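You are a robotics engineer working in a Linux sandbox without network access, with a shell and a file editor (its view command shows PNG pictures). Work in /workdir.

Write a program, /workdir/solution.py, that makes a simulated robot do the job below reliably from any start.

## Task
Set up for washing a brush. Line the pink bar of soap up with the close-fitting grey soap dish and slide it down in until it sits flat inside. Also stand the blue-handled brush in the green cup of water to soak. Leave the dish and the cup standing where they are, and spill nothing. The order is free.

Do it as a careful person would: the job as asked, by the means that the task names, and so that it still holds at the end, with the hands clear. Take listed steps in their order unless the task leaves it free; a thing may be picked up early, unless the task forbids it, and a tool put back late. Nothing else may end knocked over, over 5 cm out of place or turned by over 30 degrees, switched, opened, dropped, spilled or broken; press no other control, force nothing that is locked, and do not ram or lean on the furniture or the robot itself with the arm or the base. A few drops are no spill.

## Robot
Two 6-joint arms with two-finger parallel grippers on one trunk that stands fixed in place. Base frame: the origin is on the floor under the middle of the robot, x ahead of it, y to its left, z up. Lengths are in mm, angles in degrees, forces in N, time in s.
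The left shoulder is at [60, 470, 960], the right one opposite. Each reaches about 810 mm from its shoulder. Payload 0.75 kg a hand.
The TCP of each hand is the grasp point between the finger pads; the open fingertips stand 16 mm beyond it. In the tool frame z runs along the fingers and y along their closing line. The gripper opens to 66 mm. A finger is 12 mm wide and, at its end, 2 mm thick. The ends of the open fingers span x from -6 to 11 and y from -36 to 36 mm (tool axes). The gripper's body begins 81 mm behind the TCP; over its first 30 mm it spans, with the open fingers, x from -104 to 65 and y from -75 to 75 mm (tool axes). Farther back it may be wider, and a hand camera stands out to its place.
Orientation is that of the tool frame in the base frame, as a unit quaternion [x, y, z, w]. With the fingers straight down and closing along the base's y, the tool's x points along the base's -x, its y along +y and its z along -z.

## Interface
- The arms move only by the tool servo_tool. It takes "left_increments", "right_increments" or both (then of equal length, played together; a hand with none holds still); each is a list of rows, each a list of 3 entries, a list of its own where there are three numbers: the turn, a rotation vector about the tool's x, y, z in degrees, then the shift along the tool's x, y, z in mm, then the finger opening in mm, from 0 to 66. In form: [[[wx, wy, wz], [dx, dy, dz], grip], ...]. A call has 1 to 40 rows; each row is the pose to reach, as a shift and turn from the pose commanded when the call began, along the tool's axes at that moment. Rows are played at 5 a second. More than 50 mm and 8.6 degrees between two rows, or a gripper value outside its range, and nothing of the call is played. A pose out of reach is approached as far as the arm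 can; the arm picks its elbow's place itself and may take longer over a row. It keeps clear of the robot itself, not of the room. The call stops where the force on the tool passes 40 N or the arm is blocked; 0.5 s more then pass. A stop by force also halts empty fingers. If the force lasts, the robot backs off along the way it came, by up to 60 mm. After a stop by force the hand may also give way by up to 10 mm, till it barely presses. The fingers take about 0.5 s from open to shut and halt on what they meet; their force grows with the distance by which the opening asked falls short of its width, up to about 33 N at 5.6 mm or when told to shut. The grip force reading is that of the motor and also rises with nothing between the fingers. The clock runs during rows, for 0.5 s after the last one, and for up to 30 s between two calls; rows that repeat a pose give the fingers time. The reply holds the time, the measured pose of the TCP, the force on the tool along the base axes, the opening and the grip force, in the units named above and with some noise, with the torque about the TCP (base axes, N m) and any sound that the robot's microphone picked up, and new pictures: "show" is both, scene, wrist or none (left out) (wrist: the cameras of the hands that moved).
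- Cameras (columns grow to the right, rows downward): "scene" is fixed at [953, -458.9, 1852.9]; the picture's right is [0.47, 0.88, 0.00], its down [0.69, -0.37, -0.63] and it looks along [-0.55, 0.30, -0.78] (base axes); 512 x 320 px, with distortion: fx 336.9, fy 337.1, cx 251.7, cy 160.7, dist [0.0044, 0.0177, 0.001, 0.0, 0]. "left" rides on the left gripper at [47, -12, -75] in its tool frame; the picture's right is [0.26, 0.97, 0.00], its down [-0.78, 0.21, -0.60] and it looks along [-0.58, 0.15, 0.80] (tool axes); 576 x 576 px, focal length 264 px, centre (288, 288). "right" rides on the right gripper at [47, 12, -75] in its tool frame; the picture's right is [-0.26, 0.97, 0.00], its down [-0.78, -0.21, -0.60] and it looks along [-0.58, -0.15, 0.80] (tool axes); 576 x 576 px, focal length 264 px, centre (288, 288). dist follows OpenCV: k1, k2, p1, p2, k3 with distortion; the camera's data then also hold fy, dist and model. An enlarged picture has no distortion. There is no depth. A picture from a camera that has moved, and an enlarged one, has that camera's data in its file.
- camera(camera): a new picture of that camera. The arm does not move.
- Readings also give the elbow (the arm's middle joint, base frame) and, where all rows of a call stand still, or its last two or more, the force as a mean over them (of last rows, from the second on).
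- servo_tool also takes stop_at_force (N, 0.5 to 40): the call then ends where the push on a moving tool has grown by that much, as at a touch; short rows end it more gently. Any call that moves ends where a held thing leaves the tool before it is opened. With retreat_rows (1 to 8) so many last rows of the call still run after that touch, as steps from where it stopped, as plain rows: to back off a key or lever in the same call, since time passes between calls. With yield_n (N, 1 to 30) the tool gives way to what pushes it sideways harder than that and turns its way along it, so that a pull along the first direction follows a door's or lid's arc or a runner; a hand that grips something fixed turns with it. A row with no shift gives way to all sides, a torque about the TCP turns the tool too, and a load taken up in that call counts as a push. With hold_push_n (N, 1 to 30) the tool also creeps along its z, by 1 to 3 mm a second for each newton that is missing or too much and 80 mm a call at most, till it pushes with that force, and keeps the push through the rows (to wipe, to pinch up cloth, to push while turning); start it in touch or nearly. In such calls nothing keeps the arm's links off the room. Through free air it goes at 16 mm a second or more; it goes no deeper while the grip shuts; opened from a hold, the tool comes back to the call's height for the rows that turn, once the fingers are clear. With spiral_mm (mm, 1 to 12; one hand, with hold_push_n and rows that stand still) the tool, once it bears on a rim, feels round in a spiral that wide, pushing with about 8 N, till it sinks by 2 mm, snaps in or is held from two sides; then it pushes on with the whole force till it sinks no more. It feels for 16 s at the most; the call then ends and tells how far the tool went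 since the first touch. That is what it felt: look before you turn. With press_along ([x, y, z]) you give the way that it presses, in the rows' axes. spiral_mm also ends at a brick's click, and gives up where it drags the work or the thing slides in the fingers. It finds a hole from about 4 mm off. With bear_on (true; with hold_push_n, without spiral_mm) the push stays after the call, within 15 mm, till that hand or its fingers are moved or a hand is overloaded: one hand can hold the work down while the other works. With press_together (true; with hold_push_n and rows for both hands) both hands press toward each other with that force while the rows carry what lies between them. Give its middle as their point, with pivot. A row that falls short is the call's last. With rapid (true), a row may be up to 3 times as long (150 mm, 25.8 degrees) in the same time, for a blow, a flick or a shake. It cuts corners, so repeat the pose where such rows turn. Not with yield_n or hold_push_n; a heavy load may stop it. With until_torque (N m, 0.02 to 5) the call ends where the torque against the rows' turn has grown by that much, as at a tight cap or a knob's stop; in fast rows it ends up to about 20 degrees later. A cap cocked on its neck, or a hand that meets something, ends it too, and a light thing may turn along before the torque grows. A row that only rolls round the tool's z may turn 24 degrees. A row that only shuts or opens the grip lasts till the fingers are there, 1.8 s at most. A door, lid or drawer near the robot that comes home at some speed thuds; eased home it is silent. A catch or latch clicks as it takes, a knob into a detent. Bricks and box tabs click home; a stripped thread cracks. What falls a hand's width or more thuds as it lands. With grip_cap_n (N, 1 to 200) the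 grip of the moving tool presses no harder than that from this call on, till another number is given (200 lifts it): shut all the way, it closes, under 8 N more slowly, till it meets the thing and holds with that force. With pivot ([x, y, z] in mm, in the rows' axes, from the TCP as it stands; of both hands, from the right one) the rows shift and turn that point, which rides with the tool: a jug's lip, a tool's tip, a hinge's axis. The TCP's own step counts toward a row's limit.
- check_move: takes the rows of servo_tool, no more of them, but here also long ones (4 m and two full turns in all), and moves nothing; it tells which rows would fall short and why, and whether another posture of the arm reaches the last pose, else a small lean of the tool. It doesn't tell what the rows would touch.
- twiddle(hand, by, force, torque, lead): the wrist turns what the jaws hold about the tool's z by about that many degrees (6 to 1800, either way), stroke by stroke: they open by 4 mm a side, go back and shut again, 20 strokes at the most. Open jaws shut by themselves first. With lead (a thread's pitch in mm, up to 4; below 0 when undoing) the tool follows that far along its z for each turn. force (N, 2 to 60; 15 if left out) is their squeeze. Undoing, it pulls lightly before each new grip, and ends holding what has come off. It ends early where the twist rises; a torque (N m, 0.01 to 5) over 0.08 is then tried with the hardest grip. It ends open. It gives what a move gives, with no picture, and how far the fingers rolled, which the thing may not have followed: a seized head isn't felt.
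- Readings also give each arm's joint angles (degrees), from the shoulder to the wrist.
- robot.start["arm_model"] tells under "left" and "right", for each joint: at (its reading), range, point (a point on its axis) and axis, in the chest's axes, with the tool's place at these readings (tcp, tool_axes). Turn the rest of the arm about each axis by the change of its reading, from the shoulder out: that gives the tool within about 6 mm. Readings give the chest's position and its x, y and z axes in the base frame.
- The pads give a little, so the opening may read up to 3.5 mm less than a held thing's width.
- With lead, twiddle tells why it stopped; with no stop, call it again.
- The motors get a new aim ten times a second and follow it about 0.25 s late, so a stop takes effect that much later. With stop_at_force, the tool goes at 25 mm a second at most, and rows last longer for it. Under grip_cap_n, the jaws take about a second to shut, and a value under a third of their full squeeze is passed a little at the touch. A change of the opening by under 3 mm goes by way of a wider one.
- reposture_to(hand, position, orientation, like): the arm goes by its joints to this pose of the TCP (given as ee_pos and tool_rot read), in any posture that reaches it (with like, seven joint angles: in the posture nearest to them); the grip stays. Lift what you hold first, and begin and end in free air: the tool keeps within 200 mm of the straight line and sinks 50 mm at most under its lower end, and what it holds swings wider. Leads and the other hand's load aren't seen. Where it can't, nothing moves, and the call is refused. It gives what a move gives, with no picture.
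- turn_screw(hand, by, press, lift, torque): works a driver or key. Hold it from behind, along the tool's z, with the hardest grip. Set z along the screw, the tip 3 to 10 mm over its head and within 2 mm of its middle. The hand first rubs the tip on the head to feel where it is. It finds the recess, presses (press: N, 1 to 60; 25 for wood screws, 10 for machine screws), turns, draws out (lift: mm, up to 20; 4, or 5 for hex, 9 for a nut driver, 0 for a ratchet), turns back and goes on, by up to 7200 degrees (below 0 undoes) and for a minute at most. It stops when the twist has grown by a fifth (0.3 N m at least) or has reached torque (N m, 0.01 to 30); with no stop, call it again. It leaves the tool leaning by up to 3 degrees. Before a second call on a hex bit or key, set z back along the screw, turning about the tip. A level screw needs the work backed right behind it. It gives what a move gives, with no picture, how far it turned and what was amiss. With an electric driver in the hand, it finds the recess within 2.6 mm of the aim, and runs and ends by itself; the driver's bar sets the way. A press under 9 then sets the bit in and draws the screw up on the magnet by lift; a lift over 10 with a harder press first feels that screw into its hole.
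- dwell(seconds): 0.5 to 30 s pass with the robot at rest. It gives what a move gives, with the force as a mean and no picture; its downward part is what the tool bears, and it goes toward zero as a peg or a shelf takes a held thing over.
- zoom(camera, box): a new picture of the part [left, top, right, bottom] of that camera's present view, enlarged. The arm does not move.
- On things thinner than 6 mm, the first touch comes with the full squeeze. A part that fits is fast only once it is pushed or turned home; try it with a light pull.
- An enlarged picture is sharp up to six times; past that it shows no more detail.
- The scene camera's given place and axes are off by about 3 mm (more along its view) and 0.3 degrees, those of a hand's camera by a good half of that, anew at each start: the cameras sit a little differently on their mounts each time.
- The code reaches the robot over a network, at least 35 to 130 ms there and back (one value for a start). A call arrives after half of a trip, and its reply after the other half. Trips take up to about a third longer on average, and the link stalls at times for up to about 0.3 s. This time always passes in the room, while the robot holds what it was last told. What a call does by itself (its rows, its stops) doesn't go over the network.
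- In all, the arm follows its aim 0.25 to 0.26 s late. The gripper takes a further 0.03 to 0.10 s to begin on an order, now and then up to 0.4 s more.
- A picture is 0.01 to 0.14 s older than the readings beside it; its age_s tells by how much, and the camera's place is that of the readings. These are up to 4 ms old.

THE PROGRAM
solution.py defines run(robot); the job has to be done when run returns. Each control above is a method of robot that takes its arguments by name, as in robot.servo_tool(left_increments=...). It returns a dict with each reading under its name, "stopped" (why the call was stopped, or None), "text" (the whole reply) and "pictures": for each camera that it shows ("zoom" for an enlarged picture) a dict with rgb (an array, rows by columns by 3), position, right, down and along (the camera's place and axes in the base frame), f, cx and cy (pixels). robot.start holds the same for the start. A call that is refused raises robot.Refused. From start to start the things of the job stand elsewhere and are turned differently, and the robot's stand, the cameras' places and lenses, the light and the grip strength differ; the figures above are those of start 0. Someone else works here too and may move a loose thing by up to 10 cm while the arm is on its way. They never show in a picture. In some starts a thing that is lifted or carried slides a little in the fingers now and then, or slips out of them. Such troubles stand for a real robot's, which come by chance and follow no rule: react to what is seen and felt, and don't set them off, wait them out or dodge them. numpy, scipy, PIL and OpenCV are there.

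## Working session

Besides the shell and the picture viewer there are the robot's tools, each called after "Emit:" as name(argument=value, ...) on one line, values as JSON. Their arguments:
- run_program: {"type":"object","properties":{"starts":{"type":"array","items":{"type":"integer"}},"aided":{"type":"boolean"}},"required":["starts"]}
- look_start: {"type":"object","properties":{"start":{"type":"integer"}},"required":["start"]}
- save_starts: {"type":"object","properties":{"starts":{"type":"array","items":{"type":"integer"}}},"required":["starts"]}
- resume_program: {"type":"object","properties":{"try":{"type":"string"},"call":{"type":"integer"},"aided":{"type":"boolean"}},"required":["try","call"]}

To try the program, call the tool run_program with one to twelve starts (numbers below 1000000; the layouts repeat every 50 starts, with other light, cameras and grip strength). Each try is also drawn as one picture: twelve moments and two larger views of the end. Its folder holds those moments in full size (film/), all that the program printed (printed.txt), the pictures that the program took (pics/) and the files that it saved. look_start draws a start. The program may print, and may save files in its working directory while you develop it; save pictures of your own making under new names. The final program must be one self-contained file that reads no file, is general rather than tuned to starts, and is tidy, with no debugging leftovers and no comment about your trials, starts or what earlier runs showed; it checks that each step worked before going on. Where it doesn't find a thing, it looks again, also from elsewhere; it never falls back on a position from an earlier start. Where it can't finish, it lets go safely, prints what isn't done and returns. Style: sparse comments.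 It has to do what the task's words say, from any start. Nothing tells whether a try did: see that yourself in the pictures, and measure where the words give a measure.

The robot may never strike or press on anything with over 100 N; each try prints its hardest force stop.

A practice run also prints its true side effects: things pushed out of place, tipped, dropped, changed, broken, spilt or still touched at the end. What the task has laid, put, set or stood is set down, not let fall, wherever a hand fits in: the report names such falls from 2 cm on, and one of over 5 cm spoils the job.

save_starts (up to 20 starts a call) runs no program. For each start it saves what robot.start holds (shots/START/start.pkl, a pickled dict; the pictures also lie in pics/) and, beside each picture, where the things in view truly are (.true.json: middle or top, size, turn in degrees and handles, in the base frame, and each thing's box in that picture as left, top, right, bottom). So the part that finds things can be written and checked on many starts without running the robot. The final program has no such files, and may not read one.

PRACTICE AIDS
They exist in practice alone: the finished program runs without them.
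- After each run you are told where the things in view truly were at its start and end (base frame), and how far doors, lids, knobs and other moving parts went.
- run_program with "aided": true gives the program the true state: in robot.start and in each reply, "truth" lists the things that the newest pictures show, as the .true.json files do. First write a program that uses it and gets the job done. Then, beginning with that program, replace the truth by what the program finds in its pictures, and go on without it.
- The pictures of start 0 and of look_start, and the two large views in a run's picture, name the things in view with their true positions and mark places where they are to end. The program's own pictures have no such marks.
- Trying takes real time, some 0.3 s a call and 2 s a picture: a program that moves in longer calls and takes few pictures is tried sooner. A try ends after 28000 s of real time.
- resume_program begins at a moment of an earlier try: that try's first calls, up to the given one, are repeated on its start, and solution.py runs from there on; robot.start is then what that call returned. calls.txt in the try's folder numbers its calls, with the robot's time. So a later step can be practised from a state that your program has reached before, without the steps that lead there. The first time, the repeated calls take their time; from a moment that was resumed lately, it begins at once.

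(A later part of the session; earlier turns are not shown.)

```bash
cd /workdir && for d in runs/041_*; do echo $d $(grep stamp $d/dev.txt | tail -1 | cut -c1-80); done; grep -v "^   " runs/041_start598/dev.txt | cut -c1-110; grep -E "fit dish|stamp|inhand" runs/041_start598/dev.txt | cut -c1-110 | head -40
```

```text
runs/041_start511 #224 stamp 1.9 (true tilt 0 [613.0, 6.0, 884.0])
runs/041_start533 #113 stamp -0.0 (true tilt 0 [553.0, -35.0, 884.0])
runs/041_start542 #133 stamp 1.9 (true tilt 0 [568.0, -62.0, 884.0])
runs/041_start548 #158 stamp -1.9 (true tilt 0 [601.0, -68.0, 884.0])
runs/041_start561 #194 stamp 2.9 (true tilt 0 [613.0, 5.0, 884.0])
runs/041_start598 #173 stamp -0.8 (true tilt 0 [596.0, -66.0, 884.0])
runs/041_start611 #151 stamp 1.9 (true tilt 0 [615.0, 4.0, 884.0])
runs/041_start648 #151 stamp -1.8 (true tilt 0 [601.0, -67.0, 884.0])
runs/041_start661 #178 stamp 1.0 (true tilt 0 [612.0, 5.0, 884.0])
runs/041_start711 #181 stamp 1.9 (true tilt 0 [613.0, 6.0, 884.0])
runs/041_start761 #147 stamp 1.0 (true tilt 0 [613.0, 7.0, 884.0])
runs/041_start811 #143 stamp 1.9 (true tilt 0 [614.0, 6.0, 884.0])
Working on the soap.
#17 GRASP soap right tilt -35 x 0 at [ 626.4 -202.5  875.0] yaw 122.4 pitch -0.0 roll 0.0 0.1s
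#31 PICKED soap gap 53.0
Setback: it slipped out.
#43 HOME? soap False [-6.5 -8.3 25.1] yaw 12.3 pitch 2.9 roll -2.6
Working on the soap.
#45 GRASP soap right tilt -15 x -17 at [593.7 -75.7 885.1] yaw 12.1 pitch 2.9 roll -2.6 3.3s
#49 GRASP soap right tilt -15 x -17 at [593.9 -75.9 885.8] yaw 9.4 pitch 1.2 roll -0.9 3.1s
#62 PICKED soap gap 52.2
#82 RELEASED
#83 HOME? soap True [-1.0  1.6 25.6] yaw 2.1 pitch 0.9 roll -0.9
#90 HOME? soap True [-0.4  2.3 25.3] yaw 4.8 pitch 2.9 roll -0.8
Working on the brush.
#92 GRASP brush left tilt 25 x 0 at [590.1  78.6 866.5] yaw 101.1 pitch -0.0 roll 0.0 0.5s
#106 PICKED brush gap 12.8
#109 REST [560.0 420.0 866.5] yaw 140.0 pitch -0.0 roll 0.0 cost 0.9 1.2s
#121 RELEASED
#127 HOME? soap True [-0.4  2.2 25.4] yaw 5.2 pitch 3.0 roll -1.8
Working on the brush.
#129 GRASP brush left tilt 5 x 0 at [560.6 420.9 866.5] yaw 140.5 pitch -0.0 roll 0.0 0.3s
#142 PICKED brush gap 12.6
#166 RELEASED
#167 HOME? brush True [  6.6 -37.4 131.9] yaw 100.0 pitch 64.0 roll 0.0
#173 HOME? soap True [-0.6  2.4 25.1] yaw 5.2 pitch 3.1 roll -0.8
#174 HOME? brush True [  0.0 -37.9 131.9] yaw 90.0 pitch 64.0 roll 0.0
Done: the soap lies in the dish and the brush stands in the cup.
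   #33 stamp -11.0 (true tilt 11 [628.0, -206.0, 909.0])
   #33 inhand [ -3.1  -0.3 -19.7] yaw -3.9 pitch -29.2 roll 2.5
   #34 fit dish v1 sup 0.84 vis 0.38 [601.2 -67.4 860.0] yaw -0.2 pitch -0.0 roll 0.0 d [ 0.0  0.0 -0.1  0.9 -
   #42 fit dish v1 sup 0.85 vis 0.55 [600.2 -67.4 860.0] yaw -0.2 pitch -0.0 roll 0.0 d [ 0.0  0.0  0.0 -1.0 -
   #43 stamp -2.6 (true tilt 0 [594.0, -78.0, 884.0])
   #49 stamp -0.9 (true tilt 0 [594.0, -78.0, 884.0])
   #52 stamp -1.3 (true tilt 0 [594.0, -78.0, 884.0])
   #56 stamp -2.2 (true tilt 0 [594.0, -78.0, 884.0])
   #60 stamp -1.7 (true tilt 0 [594.0, -77.0, 884.0])
   #64 stamp 6.7 (true tilt 7 [591.0, -79.0, 913.0])
   #64 inhand [-16.0   0.2 -24.8] yaw 178.0 pitch 24.6 roll 1.9
   #65 fit dish v1 sup 0.96 vis 0.25 [597.5 -64.6 860.0] yaw 5.9 pitch -0.0 roll 0.0 d [ 0.0  0.0  6.0 -2.7  2
   #68 stamp 2.1 (true tilt 7 [597.0, -67.0, 918.0])
   #68 inhand [-15.7   0.8 -25.3] yaw 177.7 pitch 24.8 roll 0.1
   #68 fit dish v2 sup 0.77 vis 0.66 [596.5 -64.6 860.0] yaw 5.2 pitch -0.0 roll 0.0 d [ 0.0  0.0 -0.7 -1.0  0
   #73 stamp 3.1 (true tilt 6 [597.0, -68.0, 907.0])
   #73 inhand [-15.8   0.7 -25.1] yaw 177.7 pitch 25.1 roll 0.0
   #73 fit dish v2 sup 0.77 vis 0.83 [597.0 -64.5 860.0] yaw 7.4 pitch -0.0 roll 0.0 d [ 0.0  0.0  2.2  0.5 -0
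   #77 stamp 3.2 (true tilt 6 [599.0, -66.0, 894.0])
   #77 inhand [-16.1   0.6 -24.8] yaw 177.7 pitch 24.8 roll 0.9
   #77 fit dish v2 sup 0.83 vis 0.99 [597.2 -64.4 860.0] yaw 7.3 pitch -0.0 roll 0.0 d [ 0.0  0.0 -0.1  0.2  0
   #83 stamp -0.9 (true tilt 0 [596.0, -66.0, 884.0])
   #89 fit dish v1 sup 0.82 vis 0.56 [596.3 -65.2 860.0] yaw 7.6 pitch -0.0 roll 0.0 d [ 0.0  0.0  0.3 -0.9 -0
   #90 stamp -0.8 (true tilt 0 [596.0, -66.0, 884.0])
   #108 inhand [ -1.5  -0.1 -13.9] yaw 178.4 pitch -30.7 roll 4.7
   #113 inhand [ -4.5  -0.2 -11.7] yaw 179.7 pitch -28.9 roll 4.2
   #116 inhand [ -4.8   0.0 -11.1] yaw 179.7 pitch -29.8 roll 4.2
   #126 fit dish v1 sup 0.82 vis 0.56 [596.4 -65.1 860.0] yaw 7.5 pitch -0.0 roll 0.0 d [ 0.0  0.0 -0.1  0.1  
   #127 stamp -1.8 (true tilt 0 [596.0, -66.0, 884.0])
   #144 inhand [ -3.4   0.5 -10.4] yaw -0.9 pitch 4.1 roll -0.0
   #148 inhand [ -4.1   0.9 -11.4] yaw -0.6 pitch 5.4 roll 0.0
   #153 inhand [  2.5   0.6 -11.5] yaw 0.2 pitch 5.0 roll 0.1
   #156 inhand [  3.0   0.5 -11.3] yaw 0.2 pitch 5.1 roll 0.1
   #161 inhand [ -1.9   0.9 -11.6] yaw 0.3 pitch 4.1 roll 0.1
   #172 fit dish v1 sup 0.82 vis 0.56 [596.4 -65.1 860.0] yaw 7.5 pitch -0.0 roll 0.0 d [ 0.0  0.0  0.0 -0.0 -
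   #173 stamp -0.8 (true tilt 0 [596.0, -66.0, 884.0])
```

View /workdir/runs/041_start598/film.png

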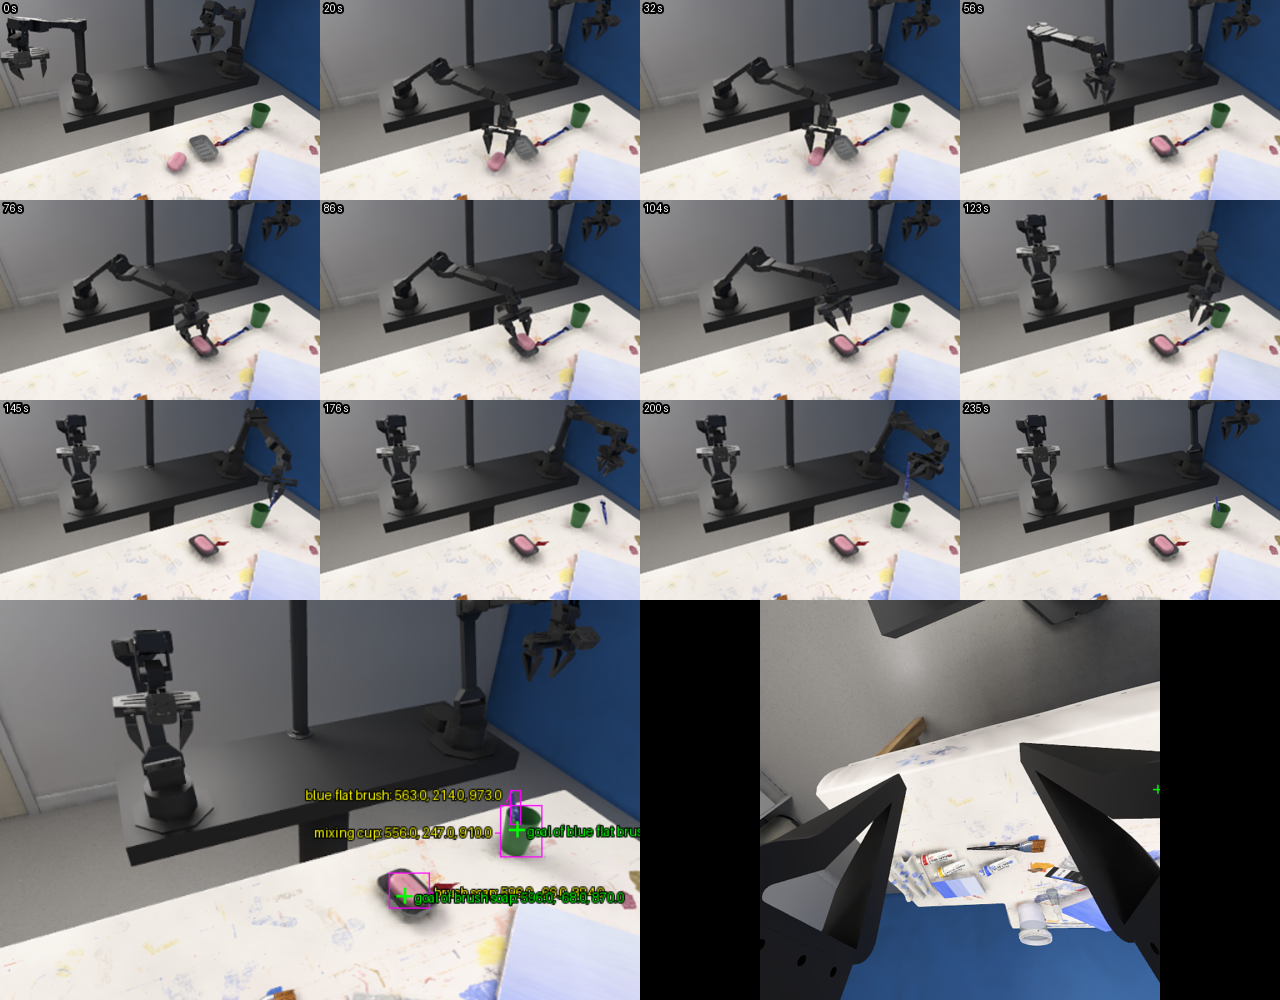

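Emit:
run_program(starts=[1000,1001,1002,1003,1004,1005,1006,1007,1008,1009,1010,1012], aided=true)

```text
start 1000: the program ran to its end; ended at 192 s after 156 calls; force stops 0; side effects: none; picture: runs/042_start1000/film.png
truly, at the start (base frame, mm): brush soap middle [555.0, -266.0, 875.0], turned -43.0 degrees; soap dish top [416.0, -173.0, 870.0], turned 48.0 degrees; blue flat brush middle [566.0, 24.0, 866.0], turned -124.0 degrees; mixing cup middle [578.0, 333.0, 910.0], turned -23.0 degrees; blue flat brush bristles middle [507.0, -63.0, 864.0], turned to 0.4 degrees (shut 0.0, open 55.0); soap dish middle [416.0, -173.0, 872.0], turned 48.0 degrees
truly, at the end (base frame, mm): brush soap middle [419.0, -173.0, 884.0], turned -134.0 degrees; soap dish top [416.0, -173.0, 870.0], turned 48.0 degrees; blue flat brush middle [590.0, 303.0, 972.0], turned 113.0 degrees; mixing cup middle [578.0, 333.0, 910.0], turned -23.0 degrees; soap dish middle [416.0, -173.0, 872.0], turned 48.0 degrees
truly, parts that move: blue flat brush bristles turns from 0 (shut) to 55 (open) degrees: 0.4 at the start, -12.1 to 0.4 on the way, 0.3 at the end; wide flat brush bristles turns from 0 (shut) to 55 (open) degrees: 0.6 at the start, 0.6 to 0.6 on the way, 0.6 at the end; mist bottle button slides from 0 (shut) to 6 (open) mm: -0 at the start, -0 to -0 on the way, -0 at the end
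Setback: the soap is not where it was.
Done: the soap lies in the dish and the brush stands in the cup.
cpu 28 calls 156

start 1001: the program ran to its end; ended at 149 s after 118 calls; force stops 0; side effects: none; picture: runs/042_start1001/film.png
truly, at the start (base frame, mm): brush soap middle [563.0, -288.0, 875.0], turned -6.0 degrees; soap dish top [538.0, -132.0, 870.0], turned -61.0 degrees; blue flat brush middle [400.0, -2.0, 866.0], turned -70.0 degrees; mixing cup middle [472.0, 303.0, 910.0], turned -165.0 degrees; blue flat brush bristles middle [437.0, -101.0, 864.0], turned to 0.4 degrees (shut 0.0, open 55.0); soap dish middle [538.0, -132.0, 872.0], turned -61.0 degrees
truly, at the end (base frame, mm): brush soap middle [544.0, -131.0, 884.0], turned -61.0 degrees; soap dish top [538.0, -132.0, 870.0], turned -61.0 degrees; blue flat brush middle [461.0, 272.0, 973.0], turned 73.0 degrees; mixing cup middle [472.0, 303.0, 910.0], turned -165.0 degrees
truly, parts that move: blue flat brush bristles turns from 0 (shut) to 55 (open) degrees: 0.4 at the start, 0 to 0.4 on the way, 0.4 at the end; wide flat brush bristles turns from 0 (shut) to 55 (open) degrees: 0.6 at the start, 0.6 to 0.6 on the way, 0.6 at the end; mist bottle button slides from 0 (shut) to 6 (open) mm: -0 at the start, -0 to -0 on the way, -0 at the end
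Setback: it slipped out.
Setback: it slipped out.
Done: the soap lies in the dish and the brush stands in the cup.
cpu 20 calls 118

start 1002: the program ran to its end; ended at 170 s after 140 calls; force stops 0; side effects: none; picture: runs/042_start1002/film.png
truly, at the start (base frame, mm): brush soap middle [457.0, -263.0, 875.0], turned 29.0 degrees; soap dish top [529.0, -86.0, 870.0], turned -139.0 degrees; blue flat brush middle [487.0, 33.0, 866.0], turned -168.0 degrees; mixing cup middle [520.0, 174.0, 910.0], turned -138.0 degrees; blue flat brush bristles middle [384.0, 11.0, 864.0], turned to 0.4 degrees (shut 0.0, open 55.0); soap dish middle [529.0, -86.0, 872.0], turned -139.0 degrees
truly, at the end (base frame, mm): brush soap middle [529.0, -84.0, 884.0], turned 42.0 degrees; soap dish top [529.0, -86.0, 870.0], turned -139.0 degrees; blue flat brush middle [520.0, 141.0, 972.0], turned 90.0 degrees; mixing cup middle [520.0, 174.0, 910.0], turned -138.0 degrees
truly, parts that move: blue flat brush bristles turns from 0 (shut) to 55 (open) degrees: 0.4 at the start, 0 to 0.4 on the way, 0.3 at the end; wide flat brush bristles turns from 0 (shut) to 55 (open) degrees: 0.6 at the start, 0.6 to 0.6 on the way, 0.6 at the end
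Setback: it slipped out.
Done: the soap lies in the dish and the brush stands in the cup.
cpu 19 calls 140

start 1003: the program ran to its end; ended at 122 s after 101 calls; force stops 0; side effects: none; picture: runs/042_start1003/film.png
truly, at the start (base frame, mm): brush soap middle [437.0, -225.0, 875.0], turned -174.0 degrees; soap dish top [522.0, -4.0, 870.0], turned -97.0 degrees; blue flat brush middle [432.0, 129.0, 866.0], turned 22.0 degrees; mixing cup middle [438.0, 237.0, 910.0], turned -14.0 degrees; soap dish middle [522.0, -4.0, 872.0], turned -97.0 degrees; blue flat brush bristles middle [529.0, 168.0, 864.0], turned to 0.4 degrees (shut 0.0, open 55.0)
truly, at the end (base frame, mm): brush soap middle [524.0, -5.0, 884.0], turned -99.0 degrees; soap dish top [522.0, -4.0, 870.0], turned -97.0 degrees; blue flat brush middle [425.0, 206.0, 972.0], turned 69.0 degrees; mixing cup middle [438.0, 237.0, 910.0], turned -14.0 degrees
truly, parts that move: blue flat brush bristles turns from 0 (shut) to 55 (open) degrees: 0.4 at the start, -20.3 to 0.5 on the way, 0.5 at the end; wide flat brush bristles turns from 0 (shut) to 55 (open) degrees: 0.6 at the start, 0.6 to 0.6 on the way, 0.6 at the end
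Done: the soap lies in the dish and the brush stands in the cup.
cpu 18 calls 101

start 1004: the program ran to its end; ended at 216 s after 160 calls; force stops 0; side effects: none; picture: runs/042_start1004/film.png
truly, at the start (base frame, mm): brush soap middle [510.0, -252.0, 875.0], turned 71.0 degrees; soap dish top [553.0, -12.0, 870.0], turned 179.0 degrees; blue flat brush middle [554.0, 194.0, 866.0], turned 179.0 degrees; mixing cup middle [575.0, 309.0, 910.0], turned -141.0 degrees; blue flat brush bristles middle [449.0, 195.0, 864.0], turned to 0.4 degrees (shut 0.0, open 55.0); soap dish middle [553.0, -12.0, 872.0], turned 179.0 degrees
truly, at the end (base frame, mm): brush soap middle [552.0, -13.0, 884.0], turned 2.0 degrees; soap dish top [552.0, -13.0, 870.0], turned -180.0 degrees; blue flat brush middle [579.0, 276.0, 972.0], turned 98.0 degrees; mixing cup middle [575.0, 309.0, 910.0], turned -141.0 degrees
truly, parts that move: blue flat brush bristles turns from 0 (shut) to 55 (open) degrees: 0.4 at the start, -2.2 to 0.5 on the way, 0.5 at the end; wide flat brush bristles turns from 0 (shut) to 55 (open) degrees: 0.6 at the start, 0.6 to 0.6 on the way, 0.6 at the end
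Setback: the soap is not where it was.
Done: the soap lies in the dish and the brush stands in the cup.
cpu 27 calls 160

start 1005: the program ran to its end; ended at 117 s after 96 calls; force stops 0; side effects: none; picture: runs/042_start1005/film.png
truly, at the start (base frame, mm): brush soap middle [422.0, -210.0, 875.0], turned 1.0 degrees; soap dish top [456.0, -32.0, 870.0], turned -124.0 degrees; blue flat brush middle [432.0, 232.0, 866.0], turned -126.0 degrees; mixing cup middle [557.0, 167.0, 910.0], turned -104.0 degrees; blue flat brush bristles middle [371.0, 147.0, 864.0], turned to 0.4 degrees (shut 0.0, open 55.0); soap dish middle [456.0, -32.0, 872.0], turned -124.0 degrees
truly, at the end (base frame, mm): brush soap middle [455.0, -32.0, 884.0], turned 56.0 degrees; soap dish top [456.0, -32.0, 870.0], turned -124.0 degrees; blue flat brush middle [567.0, 136.0, 972.0], turned 108.0 degrees; mixing cup middle [557.0, 167.0, 910.0], turned -104.0 degrees
truly, parts that move: blue flat brush bristles turns from 0 (shut) to 55 (open) degrees: 0.4 at the start, 0 to 0.4 on the way, 0.2 at the end; wide flat brush bristles turns from 0 (shut) to 55 (open) degrees: 0.6 at the start, 0.6 to 0.6 on the way, 0.6 at the end
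Done: the soap lies in the dish and the brush stands in the cup.
cpu 18 calls 96

start 1006: the program ran to its end; ended at 134 s after 112 calls; force stops 0; side effects: none; picture: runs/042_start1006/film.png
truly, at the start (base frame, mm): brush soap middle [402.0, -241.0, 875.0], turned 137.0 degrees; soap dish top [542.0, -8.0, 870.0], turned -161.0 degrees; blue flat brush middle [391.0, 263.0, 866.0], turned -105.0 degrees; mixing cup middle [516.0, 301.0, 910.0], turned 5.0 degrees; blue flat brush bristles middle [363.0, 162.0, 864.0], turned to 0.4 degrees (shut 0.0, open 55.0); soap dish middle [542.0, -8.0, 872.0], turned -161.0 degrees
truly, at the end (base frame, mm): brush soap middle [542.0, -7.0, 884.0], turned -160.0 degrees; soap dish top [542.0, -7.0, 870.0], turned -161.0 degrees; blue flat brush middle [509.0, 269.0, 972.0], turned 78.0 degrees; mixing cup middle [516.0, 301.0, 910.0], turned 5.0 degrees
truly, parts that move: blue flat brush bristles turns from 0 (shut) to 55 (open) degrees: 0.4 at the start, 0 to 0.4 on the way, 0.3 at the end; wide flat brush bristles turns from 0 (shut) to 55 (open) degrees: 0.6 at the start, 0.6 to 0.6 on the way, 0.6 at the end
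Done: the soap lies in the dish and the brush stands in the cup.
cpu 17 calls 112

start 1007: the program ran to its end; ended at 130 s after 113 calls; force stops 0; side effects: none; picture: runs/042_start1007/film.png
truly, at the start (base frame, mm): brush soap middle [510.0, -222.0, 875.0], turned 87.0 degrees; soap dish top [461.0, -47.0, 870.0], turned 148.0 degrees; blue flat brush middle [388.0, 292.0, 866.0], turned -76.0 degrees; mixing cup middle [531.0, 249.0, 910.0], turned 53.0 degrees; blue flat brush bristles middle [413.0, 190.0, 864.0], turned to 0.4 degrees (shut 0.0, open 55.0); soap dish middle [461.0, -47.0, 872.0], turned 148.0 degrees
truly, at the end (base frame, mm): brush soap middle [460.0, -47.0, 884.0], turned 148.0 degrees; soap dish top [461.0, -47.0, 870.0], turned 148.0 degrees; blue flat brush middle [528.0, 216.0, 973.0], turned 88.0 degrees; mixing cup middle [531.0, 249.0, 910.0], turned 53.0 degrees; wide flat brush middle [620.0, -448.0, 866.0], turned 83.0 degrees
truly, parts that move: blue flat brush bristles turns from 0 (shut) to 55 (open) degrees: 0.4 at the start, 0 to 0.4 on the way, 0.3 at the end; wide flat brush bristles turns from 0 (shut) to 55 (open) degrees: 0.6 at the start, 0.6 to 0.6 on the way, 0.6 at the end; mist bottle button slides from 0 (shut) to 6 (open) mm: -0 at the start, -0 to -0 on the way, -0 at the end
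Setback: the soap is not where it was.
Done: the soap lies in the dish and the brush stands in the cup.
cpu 21 calls 113

start 1008: the program ran to its end; ended at 158 s after 121 calls; force stops 0; side effects: none; picture: runs/042_start1008/film.png
truly, at the start (base frame, mm): brush soap middle [424.0, -196.0, 875.0], turned -45.0 degrees; soap dish top [544.0, 27.0, 870.0], turned -107.0 degrees; blue flat brush middle [443.0, 162.0, 866.0], turned 161.0 degrees; mixing cup middle [488.0, 265.0, 910.0], turned -96.0 degrees; blue flat brush bristles middle [343.0, 195.0, 864.0], turned to 0.4 degrees (shut 0.0, open 55.0); soap dish middle [544.0, 27.0, 872.0], turned -107.0 degrees
truly, at the end (base frame, mm): brush soap middle [545.0, 29.0, 884.0], turned 74.0 degrees; soap dish top [544.0, 27.0, 870.0], turned -107.0 degrees; blue flat brush middle [480.0, 233.0, 972.0], turned 78.0 degrees; mixing cup middle [488.0, 265.0, 910.0], turned -96.0 degrees
truly, parts that move: blue flat brush bristles turns from 0 (shut) to 55 (open) degrees: 0.4 at the start, 0 to 0.5 on the way, 0.5 at the end; wide flat brush bristles turns from 0 (shut) to 55 (open) degrees: 0.6 at the start, 0.6 to 0.6 on the way, 0.6 at the end
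Setback: the soap is not where it was.
Done: the soap lies in the dish and the brush stands in the cup.
cpu 21 calls 121

start 1009: the program ran to its end; ended at 125 s after 105 calls; force stops 0; side effects: none; picture: runs/042_start1009/film.png
truly, at the start (base frame, mm): brush soap middle [457.0, -349.0, 875.0], turned 163.0 degrees; soap dish top [428.0, -146.0, 870.0], turned -169.0 degrees; blue flat brush middle [468.0, -13.0, 866.0], turned 163.0 degrees; mixing cup middle [507.0, 128.0, 910.0], turned -130.0 degrees; soap dish middle [428.0, -146.0, 872.0], turned -169.0 degrees; blue flat brush bristles middle [368.0, 18.0, 864.0], turned to 0.4 degrees (shut 0.0, open 55.0)
truly, at the end (base frame, mm): brush soap middle [428.0, -144.0, 884.0], turned 11.0 degrees; soap dish top [428.0, -146.0, 870.0], turned -169.0 degrees; blue flat brush middle [539.0, 138.0, 973.0], turned -164.0 degrees; mixing cup middle [507.0, 128.0, 910.0], turned -130.0 degrees
truly, parts that move: blue flat brush bristles turns from 0 (shut) to 55 (open) degrees: 0.4 at the start, 0 to 0.4 on the way, 0.3 at the end; wide flat brush bristles turns from 0 (shut) to 55 (open) degrees: 0.6 at the start, 0.6 to 0.6 on the way, 0.6 at the end
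Done: the soap lies in the dish and the brush stands in the cup.
cpu 16 calls 105

start 1010: the program ran to its end; ended at 163 s after 141 calls; force stops 0; side effects: none; picture: runs/042_start1010/film.png
truly, at the start (base frame, mm): brush soap middle [394.0, -358.0, 875.0], turned 84.0 degrees; soap dish top [437.0, -177.0, 870.0], turned 137.0 degrees; blue flat brush middle [364.0, 51.0, 866.0], turned -71.0 degrees; mixing cup middle [522.0, 223.0, 910.0], turned -81.0 degrees; soap dish middle [437.0, -177.0, 872.0], turned 137.0 degrees; blue flat brush bristles middle [398.0, -49.0, 864.0], turned to 0.4 degrees (shut 0.0, open 55.0)
truly, at the end (base frame, mm): brush soap middle [437.0, -180.0, 884.0], turned 137.0 degrees; soap dish top [437.0, -177.0, 870.0], turned 137.0 degrees; blue flat brush middle [522.0, 190.0, 973.0], turned 89.0 degrees; mixing cup middle [522.0, 223.0, 910.0], turned -81.0 degrees; soap dish middle [437.0, -177.0, 872.0], turned 137.0 degrees; wide flat brush middle [620.0, -548.0, 866.0], turned 83.0 degrees; wide flat brush bristles middle [633.0, -434.0, 866.0], turned to 0.6 degrees (shut 0.0, open 55.0)
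truly, parts that move: blue flat brush bristles turns from 0 (shut) to 55 (open) degrees: 0.4 at the start, 0 to 0.4 on the way, 0.4 at the end; wide flat brush bristles turns from 0 (shut) to 55 (open) degrees: 0.6 at the start, 0.6 to 0.6 on the way, 0.6 at the end
Setback: it slipped out.
Setback: it slipped out.
Done: the soap lies in the dish and the brush stands in the cup.
cpu 26 calls 141

start 1012: the program ran to its end; ended at 210 s after 161 calls; force stops 0; side effects: none; picture: runs/042_start1012/film.png
truly, at the start (base frame, mm): brush soap middle [458.0, -185.0, 875.0], turned -164.0 degrees; soap dish top [500.0, -70.0, 870.0], turned 0.0 degrees; blue flat brush middle [501.0, 59.0, 866.0], turned 147.0 degrees; mixing cup middle [542.0, 326.0, 910.0], turned -148.0 degrees; blue flat brush bristles middle [412.0, 115.0, 864.0], turned to 0.4 degrees (shut 0.0, open 55.0); soap dish middle [500.0, -70.0, 872.0], turned 0.0 degrees
truly, at the end (base frame, mm): brush soap middle [499.0, -70.0, 884.0], turned 177.0 degrees; soap dish top [500.0, -70.0, 870.0], turned 0.0 degrees; blue flat brush middle [573.0, 336.0, 972.0], turned -162.0 degrees; mixing cup middle [542.0, 326.0, 910.0], turned -148.0 degrees; wide flat brush middle [620.0, -498.0, 866.0], turned 83.0 degrees
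truly, parts that move: blue flat brush bristles turns from 0 (shut) to 55 (open) degrees: 0.4 at the start, 0 to 0.4 on the way, 0.3 at the end; wide flat brush bristles turns from 0 (shut) to 55 (open) degrees: 0.6 at the start, 0.6 to 0.6 on the way, 0.6 at the end
Setback: it slipped out.
Done: the soap lies in the dish and the brush stands in the cup.
cpu 21 calls 161
```

Emit:
run_program(starts=[1013,1014,1015,1016,1017,1018,1019,1020,1021,1022,1023,1024], aided=true)

```text
start 1013: the program ran to its end; ended at 117 s after 99 calls; force stops 0; side effects: none; picture: runs/043_start1013/film.png
truly, at the start (base frame, mm): brush soap middle [502.0, -192.0, 875.0], turned -74.0 degrees; soap dish top [538.0, -3.0, 870.0], turned 81.0 degrees; blue flat brush middle [343.0, 200.0, 866.0], turned -101.0 degrees; mixing cup middle [439.0, 368.0, 910.0], turned -159.0 degrees; blue flat brush bristles middle [323.0, 97.0, 864.0], turned to 0.4 degrees (shut 0.0, open 55.0); soap dish middle [538.0, -3.0, 872.0], turned 81.0 degrees
truly, at the end (base frame, mm): brush soap middle [538.0, -3.0, 884.0], turned -99.0 degrees; soap dish top [538.0, -3.0, 870.0], turned 81.0 degrees; blue flat brush middle [441.0, 335.0, 973.0], turned 88.0 degrees; mixing cup middle [439.0, 368.0, 910.0], turned -159.0 degrees; wide flat brush middle [620.0, -498.0, 866.0], turned 83.0 degrees
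truly, parts that move: blue flat brush bristles turns from 0 (shut) to 55 (open) degrees: 0.4 at the start, 0 to 0.4 on the way, 0.4 at the end; wide flat brush bristles turns from 0 (shut) to 55 (open) degrees: 0.6 at the start, 0.6 to 0.6 on the way, 0.6 at the end; mist bottle button slides from 0 (shut) to 6 (open) mm: -0 at the start, -0 to -0 on the way, -0 at the end
Done: the soap lies in the dish and the brush stands in the cup.
cpu 18 calls 99

start 1014: the program ran to its end; ended at 113 s after 100 calls; force stops 0; side effects: none; picture: runs/043_start1014/film.png
truly, at the start (base frame, mm): brush soap middle [427.0, -245.0, 875.0], turned -170.0 degrees; soap dish top [414.0, -33.0, 870.0], turned 61.0 degrees; blue flat brush middle [232.0, -13.0, 866.0], turned 92.0 degrees; mixing cup middle [389.0, 153.0, 910.0], turned -3.0 degrees; blue flat brush bristles middle [227.0, 92.0, 864.0], turned to 0.4 degrees (shut 0.0, open 55.0); soap dish middle [414.0, -33.0, 872.0], turned 61.0 degrees
truly, at the end (base frame, mm): brush soap middle [415.0, -33.0, 884.0], turned -118.0 degrees; soap dish top [414.0, -33.0, 870.0], turned 61.0 degrees; blue flat brush middle [368.0, 127.0, 972.0], turned 54.0 degrees; mixing cup middle [389.0, 153.0, 910.0], turned -3.0 degrees; wide flat brush middle [520.0, -548.0, 866.0], turned 83.0 degrees; wide flat brush bristles middle [533.0, -434.0, 866.0], turned to 0.6 degrees (shut 0.0, open 55.0); cobalt blue paint tube middle [610.0, -559.0, 871.0], turned -72.0 degrees
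truly, parts that move: blue flat brush bristles turns from 0 (shut) to 55 (open) degrees: 0.4 at the start, 0 to 0.4 on the way, 0.4 at the end; wide flat brush bristles turns from 0 (shut) to 55 (open) degrees: 0.6 at the start, 0.6 to 0.6 on the way, 0.6 at the end; mist bottle button slides from 0 (shut) to 6 (open) mm: -0 at the start, -0 to -0 on the way, -0 at the end
Done: the soap lies in the dish and the brush stands in the cup.
cpu 19 calls 100

start 1015: the program ran to its end; ended at 144 s after 123 calls; force stops 0; side effects: none; picture: runs/043_start1015/film.png
truly, at the start (base frame, mm): brush soap middle [522.0, -328.0, 875.0], turned -91.0 degrees; soap dish top [472.0, -32.0, 870.0], turned -68.0 degrees; blue flat brush middle [490.0, 125.0, 866.0], turned -144.0 degrees; mixing cup middle [478.0, 394.0, 910.0], turned 148.0 degrees; blue flat brush bristles middle [405.0, 64.0, 864.0], turned to 0.4 degrees (shut 0.0, open 55.0); soap dish middle [472.0, -32.0, 872.0], turned -68.0 degrees
truly, at the end (base frame, mm): brush soap middle [471.0, -34.0, 884.0], turned 110.0 degrees; soap dish top [472.0, -32.0, 870.0], turned -68.0 degrees; blue flat brush middle [479.0, 361.0, 973.0], turned 89.0 degrees; mixing cup middle [478.0, 394.0, 910.0], turned 148.0 degrees
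truly, parts that move: blue flat brush bristles turns from 0 (shut) to 55 (open) degrees: 0.4 at the start, -0.9 to 0.4 on the way, 0.3 at the end; wide flat brush bristles turns from 0 (shut) to 55 (open) degrees: 0.6 at the start, 0.6 to 0.6 on the way, 0.6 at the end; mist bottle button slides from 0 (shut) to 6 (open) mm: -0 at the start, -0 to -0 on the way, -0 at the end
Setback: the soap is not where it was.
Done: the soap lies in the dish and the brush stands in the cup.
cpu 19 calls 123

start 1016: the program ran to its end; ended at 166 s after 146 calls; force stops 0; side effects: none; picture: runs/043_start1016/film.png
truly, at the start (base frame, mm): brush soap middle [524.0, -331.0, 875.0], turned 87.0 degrees; soap dish top [478.0, -85.0, 870.0], turned -103.0 degrees; blue flat brush middle [386.0, 197.0, 866.0], turned -95.0 degrees; mixing cup middle [585.0, 309.0, 910.0], turned 28.0 degrees; blue flat brush bristles middle [377.0, 93.0, 864.0], turned to 0.4 degrees (shut 0.0, open 55.0); soap dish middle [478.0, -85.0, 872.0], turned -103.0 degrees
truly, at the end (base frame, mm): brush soap middle [477.0, -84.0, 884.0], turned 75.0 degrees; soap dish top [478.0, -85.0, 870.0], turned -103.0 degrees; blue flat brush middle [595.0, 277.0, 972.0], turned 107.0 degrees; mixing cup middle [585.0, 309.0, 910.0], turned 28.0 degrees
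truly, parts that move: blue flat brush bristles turns from 0 (shut) to 55 (open) degrees: 0.4 at the start, -0.3 to 0.4 on the way, 0.3 at the end; wide flat brush bristles turns from 0 (shut) to 55 (open) degrees: 0.6 at the start, 0.6 to 0.6 on the way, 0.6 at the end; mist bottle button slides from 0 (shut) to 6 (open) mm: -0 at the start, -0 to -0 on the way, -0 at the end
Setback: the soap is not where it was.
Setback: it slipped out.
Done: the soap lies in the dish and the brush stands in the cup.
cpu 26 calls 146

start 1017: the program ran to its end; ended at 167 s after 147 calls; force stops 0; side effects: none; picture: runs/043_start1017/film.png
truly, at the start (base frame, mm): brush soap middle [462.0, -353.0, 875.0], turned 111.0 degrees; soap dish top [518.0, -175.0, 870.0], turned -160.0 degrees; blue flat brush middle [375.0, 84.0, 866.0], turned 124.0 degrees; mixing cup middle [544.0, 318.0, 910.0], turned 16.0 degrees; blue flat brush bristles middle [315.0, 171.0, 864.0], turned to 0.4 degrees (shut 0.0, open 55.0); soap dish middle [518.0, -175.0, 872.0], turned -160.0 degrees
truly, at the end (base frame, mm): brush soap middle [519.0, -174.0, 884.0], turned 20.0 degrees; soap dish top [518.0, -175.0, 870.0], turned -160.0 degrees; blue flat brush middle [574.0, 332.0, 972.0], turned -153.0 degrees; mixing cup middle [544.0, 318.0, 910.0], turned 16.0 degrees; wide flat brush middle [620.0, -498.0, 866.0], turned 83.0 degrees
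truly, parts that move: blue flat brush bristles turns from 0 (shut) to 55 (open) degrees: 0.4 at the start, -7 to 0.5 on the way, 0.5 at the end; wide flat brush bristles turns from 0 (shut) to 55 (open) degrees: 0.6 at the start, 0.6 to 0.6 on the way, 0.6 at the end
Setback: the soap is not where it was.
Setback: it slipped out.
Done: the soap lies in the dish and the brush stands in the cup.
cpu 22 calls 147

start 1018: the program ran to its end; ended at 107 s after 99 calls; force stops 0; side effects: none; picture: runs/043_start1018/film.png
truly, at the start (base frame, mm): brush soap middle [426.0, -217.0, 875.0], turned -122.0 degrees; soap dish top [568.0, -50.0, 870.0], turned 86.0 degrees; blue flat brush middle [470.0, 115.0, 866.0], turned 137.0 degrees; mixing cup middle [506.0, 309.0, 910.0], turned 12.0 degrees; blue flat brush bristles middle [392.0, 186.0, 864.0], turned to 0.4 degrees (shut 0.0, open 55.0); soap dish middle [568.0, -50.0, 872.0], turned 86.0 degrees
truly, at the end (base frame, mm): brush soap middle [568.0, -51.0, 884.0], turned -95.0 degrees; soap dish top [568.0, -50.0, 870.0], turned 86.0 degrees; blue flat brush middle [527.0, 284.0, 972.0], turned 130.0 degrees; mixing cup middle [506.0, 309.0, 910.0], turned 12.0 degrees
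truly, parts that move: blue flat brush bristles turns from 0 (shut) to 55 (open) degrees: 0.4 at the start, -5.8 to 0.5 on the way, 0.5 at the end; wide flat brush bristles turns from 0 (shut) to 55 (open) degrees: 0.6 at the start, 0.6 to 0.6 on the way, 0.6 at the end
Done: the soap lies in the dish and the brush stands in the cup.
cpu 17 calls 99

start 1019: the program ran to its end; ended at 108 s after 98 calls; force stops 0; side effects: none; picture: runs/043_start1019/film.png
truly, at the start (base frame, mm): brush soap middle [472.0, -228.0, 875.0], turned -104.0 degrees; soap dish top [484.0, -30.0, 870.0], turned -148.0 degrees; blue flat brush middle [336.0, 232.0, 866.0], turned -86.0 degrees; mixing cup middle [483.0, 249.0, 910.0], turned -90.0 degrees; blue flat brush bristles middle [343.0, 127.0, 864.0], turned to 0.4 degrees (shut 0.0, open 55.0); soap dish middle [484.0, -30.0, 872.0], turned -148.0 degrees
truly, at the end (base frame, mm): brush soap middle [481.0, -31.0, 884.0], turned -148.0 degrees; soap dish top [484.0, -30.0, 870.0], turned -148.0 degrees; blue flat brush middle [470.0, 219.0, 972.0], turned 68.0 degrees; mixing cup middle [483.0, 249.0, 910.0], turned -90.0 degrees; wide flat brush middle [620.0, -498.0, 866.0], turned 83.0 degrees
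truly, parts that move: blue flat brush bristles turns from 0 (shut) to 55 (open) degrees: 0.4 at the start, 0 to 0.4 on the way, 0.4 at the end; wide flat brush bristles turns from 0 (shut) to 55 (open) degrees: 0.6 at the start, 0.6 to 0.6 on the way, 0.6 at the end
Done: the soap lies in the dish and the brush stands in the cup.
cpu 16 calls 98

start 1020: the program ran to its end; ended at 136 s after 112 calls; force stops 0; side effects: none; picture: runs/043_start1020/film.png
truly, at the start (base frame, mm): brush soap middle [552.0, -392.0, 875.0], turned -19.0 degrees; soap dish top [533.0, -176.0, 870.0], turned -64.0 degrees; blue flat brush middle [456.0, 120.0, 866.0], turned -118.0 degrees; mixing cup middle [589.0, 363.0, 910.0], turned 60.0 degrees; blue flat brush bristles middle [407.0, 27.0, 864.0], turned to 0.4 degrees (shut 0.0, open 55.0); soap dish middle [533.0, -176.0, 872.0], turned -64.0 degrees
truly, at the end (base frame, mm): brush soap middle [533.0, -175.0, 884.0], turned 113.0 degrees; soap dish top [533.0, -176.0, 870.0], turned -64.0 degrees; blue flat brush middle [592.0, 330.0, 972.0], turned 97.0 degrees; mixing cup middle [589.0, 363.0, 910.0], turned 61.0 degrees
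truly, parts that move: blue flat brush bristles turns from 0 (shut) to 55 (open) degrees: 0.4 at the start, 0.1 to 9.3 on the way, 0.2 at the end; wide flat brush bristles turns from 0 (shut) to 55 (open) degrees: 0.6 at the start, 0.6 to 0.6 on the way, 0.6 at the end; mist bottle button slides from 0 (shut) to 6 (open) mm: -0 at the start, -0 to -0 on the way, -0 at the end
Done: the soap lies in the dish and the brush stands in the cup.
cpu 19 calls 112

start 1021: the program ran to its end; ended at 177 s after 138 calls; force stops 0; side effects: none; picture: runs/043_start1021/film.png
truly, at the start (base frame, mm): brush soap middle [517.0, -227.0, 875.0], turned 74.0 degrees; soap dish top [537.0, -46.0, 870.0], turned 150.0 degrees; blue flat brush middle [471.0, 178.0, 866.0], turned -93.0 degrees; mixing cup middle [576.0, 109.0, 910.0], turned 43.0 degrees; blue flat brush bristles middle [465.0, 74.0, 864.0], turned to 0.4 degrees (shut 0.0, open 55.0); soap dish middle [537.0, -46.0, 872.0], turned 150.0 degrees
truly, at the end (base frame, mm): brush soap middle [541.0, -41.0, 884.0], turned -29.0 degrees; soap dish top [537.0, -46.0, 870.0], turned 150.0 degrees; blue flat brush middle [595.0, 82.0, 973.0], turned 128.0 degrees; mixing cup middle [576.0, 109.0, 910.0], turned 43.0 degrees
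truly, parts that move: blue flat brush bristles turns from 0 (shut) to 55 (open) degrees: 0.4 at the start, 0 to 0.4 on the way, 0.4 at the end; wide flat brush bristles turns from 0 (shut) to 55 (open) degrees: 0.6 at the start, 0.6 to 0.6 on the way, 0.6 at the end
Setback: the soap is not where it was.
Setback: it slipped out.
Done: the soap lies in the dish and the brush stands in the cup.
cpu 28 calls 138

start 1022: the program ran to its end; ended at 352 s after 245 calls; force stops 0; side effects: none; picture: runs/043_start1022/film.png
truly, at the start (base frame, mm): brush soap middle [544.0, -193.0, 875.0], turned -88.0 degrees; soap dish top [513.0, -77.0, 870.0], turned -14.0 degrees; blue flat brush middle [389.0, -59.0, 866.0], turned 85.0 degrees; mixing cup middle [403.0, 189.0, 910.0], turned -118.0 degrees; blue flat brush bristles middle [398.0, 45.0, 864.0], turned to 0.4 degrees (shut 0.0, open 55.0); soap dish middle [513.0, -77.0, 872.0], turned -14.0 degrees
truly, at the end (base frame, mm): brush soap middle [513.0, -76.0, 884.0], turned 167.0 degrees; soap dish top [512.0, -76.0, 870.0], turned -12.0 degrees; blue flat brush middle [395.0, 154.0, 973.0], turned 76.0 degrees; mixing cup middle [402.0, 186.0, 910.0], turned -119.0 degrees; wide flat brush middle [620.0, -498.0, 866.0], turned 83.0 degrees
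truly, parts that move: blue flat brush bristles turns from 0 (shut) to 55 (open) degrees: 0.4 at the start, -14.5 to 1.4 on the way, 0.2 at the end; wide flat brush bristles turns from 0 (shut) to 55 (open) degrees: 0.6 at the start, 0.6 to 0.6 on the way, 0.6 at the end; mist bottle button slides from 0 (shut) to 6 (open) mm: -0 at the start, -0 to -0 on the way, -0 at the end
Setback: it slipped out.
Setback: it slipped out.
Setback: it slipped out.
Setback: the fingers did not get round it.
Setback: it slipped out.
Done: the soap lies in the dish and the brush stands in the cup.
cpu 55 calls 245

start 1023: the program ran to its end; ended at 197 s after 149 calls; force stops 0; side effects: none; picture: runs/043_start1023/film.png
truly, at the start (base frame, mm): brush soap middle [615.0, -394.0, 875.0], turned -46.0 degrees; soap dish top [504.0, 21.0, 870.0], turned -25.0 degrees; blue flat brush middle [484.0, 148.0, 866.0], turned 170.0 degrees; mixing cup middle [613.0, 383.0, 910.0], turned 146.0 degrees; blue flat brush bristles middle [381.0, 167.0, 864.0], turned to 0.4 degrees (shut 0.0, open 55.0); soap dish middle [504.0, 21.0, 872.0], turned -25.0 degrees
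truly, at the end (base frame, mm): brush soap middle [504.0, 21.0, 884.0], turned -28.0 degrees; soap dish top [504.0, 21.0, 870.0], turned -25.0 degrees; blue flat brush middle [624.0, 352.0, 973.0], turned 108.0 degrees; mixing cup middle [613.0, 383.0, 910.0], turned 146.0 degrees
truly, parts that move: blue flat brush bristles turns from 0 (shut) to 55 (open) degrees: 0.4 at the start, -2 to 0.4 on the way, 0.2 at the end; wide flat brush bristles turns from 0 (shut) to 55 (open) degrees: 0.6 at the start, 0.6 to 0.6 on the way, 0.6 at the end; mist bottle button slides from 0 (shut) to 6 (open) mm: -0 at the start, -0 to -0 on the way, -0 at the end
Done: the soap lies in the dish and the brush stands in the cup.
cpu 28 calls 149

start 1024: the program ran to its end; ended at 107 s after 98 calls; force stops 0; side effects: none; picture: runs/043_start1024/film.png
truly, at the start (base frame, mm): brush soap middle [451.0, -408.0, 875.0], turned 172.0 degrees; soap dish top [526.0, -49.0, 870.0], turned 52.0 degrees; blue flat brush middle [402.0, 159.0, 866.0], turned -84.0 degrees; mixing cup middle [559.0, 288.0, 910.0], turned -124.0 degrees; blue flat brush bristles middle [413.0, 55.0, 864.0], turned to 0.4 degrees (shut 0.0, open 55.0); soap dish middle [526.0, -49.0, 872.0], turned 52.0 degrees
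truly, at the end (base frame, mm): brush soap middle [525.0, -49.0, 884.0], turned -129.0 degrees; soap dish top [526.0, -49.0, 870.0], turned 52.0 degrees; blue flat brush middle [589.0, 302.0, 972.0], turned -155.0 degrees; mixing cup middle [559.0, 288.0, 910.0], turned -124.0 degrees
truly, parts that move: blue flat brush bristles turns from 0 (shut) to 55 (open) degrees: 0.4 at the start, 0 to 0.4 on the way, 0.3 at the end; wide flat brush bristles turns from 0 (shut) to 55 (open) degrees: 0.6 at the start, 0.6 to 0.6 on the way, 0.6 at the end
Done: the soap lies in the dish and the brush stands in the cup.
cpu 17 calls 98
```

```bash
cd /workdir && for d in runs/04[23]_*; do echo -n "${d#*start}:$(grep stamp $d/dev.txt | tail -1 | sed 's/.*true tilt \([0-9]*\).*/\1/') "; done; echo; grep -v "^   " runs/042_start1001/dev.txt | cut -c1-110; grep -E "STOPPED|stamp" runs/042_start1001/dev.txt | cut -c1-100 | head; echo;  grep -v "^   " runs/043_start1022/dev.txt | grep -v HOME | cut -c1-110; grep "fit cup" runs/043_start1022/dev.txt | cut -c1-70 | uniq -f 7
```

```text
1000:0 1001:0 1002:0 1003:0 1004:0 1005:0 1006:0 1007:0 1008:0 1009:0 1010:0 1012:0 1013:0 1014:0 1015:0 1016:0 1017:0 1018:0 1019:0 1020:0 1021:0 1022:0 1023:0 1024:0 
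Working on the soap.
#16 GRASP soap right tilt -20 x 0 at [ 557.2 -293.3  875.0] yaw -5.5 pitch -0.0 roll 0.0 0.1s
#28 PICKED soap gap 53.2
Setback: it slipped out.
Working on the soap.
#44 GRASP soap right tilt -15 x 0 at [ 556.9 -286.6  875.0] yaw 168.7 pitch -0.0 roll 0.0 0.1s
#56 PICKED soap gap 53.2
Setback: it slipped out.
#68 HOME? soap True [-1.1 -5.4 25.5] yaw -0.8 pitch 0.1 roll -0.0
Working on the brush.
#70 GRASP brush left tilt 15 x 0 at [386.9  12.5 866.5] yaw -69.0 pitch -0.0 roll 0.0 0.2s
#90 PICKED brush gap 12.0
#110 RELEASED
#111 HOME? brush True [-13.0 -35.6 131.9] yaw 70.0 pitch 64.0 roll 0.0
#117 HOME? soap True [-1.0 -5.5 25.7] yaw -1.0 pitch -0.0 roll 0.0
#118 HOME? brush True [-13.0 -35.6 131.9] yaw 70.0 pitch 64.0 roll 0.0
Done: the soap lies in the dish and the brush stands in the cup.
   #30 stamp -2.3 (true tilt 1 [563.0, -288.0, 918.0])
   STOPPED 32 stopped in row 8 (right hand): the held thing left the tool; the commanded pose is now
   #58 stamp 3.7 (true tilt 0 [562.0, -282.0, 918.0])
   STOPPED 60 stopped in row 12 (right hand): the held thing left the tool; the commanded pose is no
   #68 stamp -0.0 (true tilt 0 [544.0, -131.0, 884.0])
   #117 stamp 0.0 (true tilt 0 [544.0, -131.0, 884.0])

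Working on the soap.
#18 GRASP soap right tilt -25 x 0 at [ 556.4 -195.0  875.0] yaw 91.4 pitch -0.0 roll 0.0 0.1s
#21 GRASP soap right tilt -25 x 0 at [ 556.6 -195.1  875.0] yaw 91.4 pitch -0.5 roll 0.3 0.2s
#32 PICKED soap gap 53.4
Setback: it slipped out.
Working on the soap.
#49 GRASP soap right tilt -30 x 0 at [520.6 -95.0 875.0] yaw 112.6 pitch -0.0 roll 0.0 0.1s
#52 GRASP soap left tilt 45 x 0 at [533.8 -91.0 890.3] yaw 121.2 pitch 8.3 roll 19.1 0.1s
Setback: it slipped out.
Working on the soap.
#79 GRASP soap left tilt 45 x 0 at [531.8 -88.6 885.3] yaw 130.2 pitch 2.0 roll 24.2 0.1s
#83 GRASP soap left tilt 45 x 0 at [534.9 -86.9 889.7] yaw 130.7 pitch 4.0 roll 21.0 5.9s
Setback: it slipped out.
Working on the soap.
#105 GRASP soap left tilt 45 x 0 at [525.8 -85.3 886.0] yaw 133.6 pitch -0.7 roll 29.8 5.2s
#109 GRASP soap left tilt 45 x 0 at [528.8 -84.0 890.0] yaw 132.1 pitch 0.8 roll 27.0 5.3s
Setback: the fingers did not get round it.
Working on the soap.
#129 GRASP soap right tilt -25 x 0 at [527.7 -80.5 885.0] yaw 147.7 pitch 0.6 roll 13.3 0.1s
#133 GRASP soap right tilt -30 x 0 at [528.6 -81.0 886.0] yaw 143.3 pitch -0.8 roll 13.0 0.1s
Setback: it slipped out.
Working on the soap.
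#157 GRASP soap right tilt -35 x 0 at [527.4 -82.4 883.8] yaw 149.7 pitch -1.1 roll 0.2 0.1s
#161 GRASP soap right tilt -35 x 0 at [529.2 -82.1 886.0] yaw 150.7 pitch -0.6 roll 1.1 0.1s
#172 PICKED soap gap 53.6
#189 RELEASED
Working on the brush.
#199 GRASP brush left tilt 25 x 0 at [404.0 -83.3 866.5] yaw 83.4 pitch -0.0 roll 0.0 3.8s
#214 PICKED brush gap 12.8
#236 RELEASED
Done: the soap lies in the dish and the brush stands in the cup.
   #43 fit cup v1 sup 0.89 vis 1.00 [417.1 185.7 860.0] yaw 0.0 pitch 
   #101 fit cup v1 sup 0.91 vis 1.00 [417.2 185.7 860.0] yaw 0.0 pitch
   #125 fit cup v1 sup 0.91 vis 1.00 [417.1 185.7 860.0] yaw 0.0 pitch
   #217 fit cup v1 sup 0.93 vis 1.00 [417.1 185.8 860.0] yaw 0.0 pitch
   #220 fit cup v1 sup 0.92 vis 1.00 [418.2 185.7 860.0] yaw 0.0 pitch
   #228 fit cup v1 sup 0.95 vis 0.87 [418.9 185.6 860.0] yaw 0.0 pitch
   #231 fit cup v1 sup 1.00 vis 0.68 [418.5 185.7 860.0] yaw 0.0 pitch
   #242 fit cup v1 sup 0.90 vis 1.00 [416.5 183.1 860.0] yaw 0.0 pitch
```

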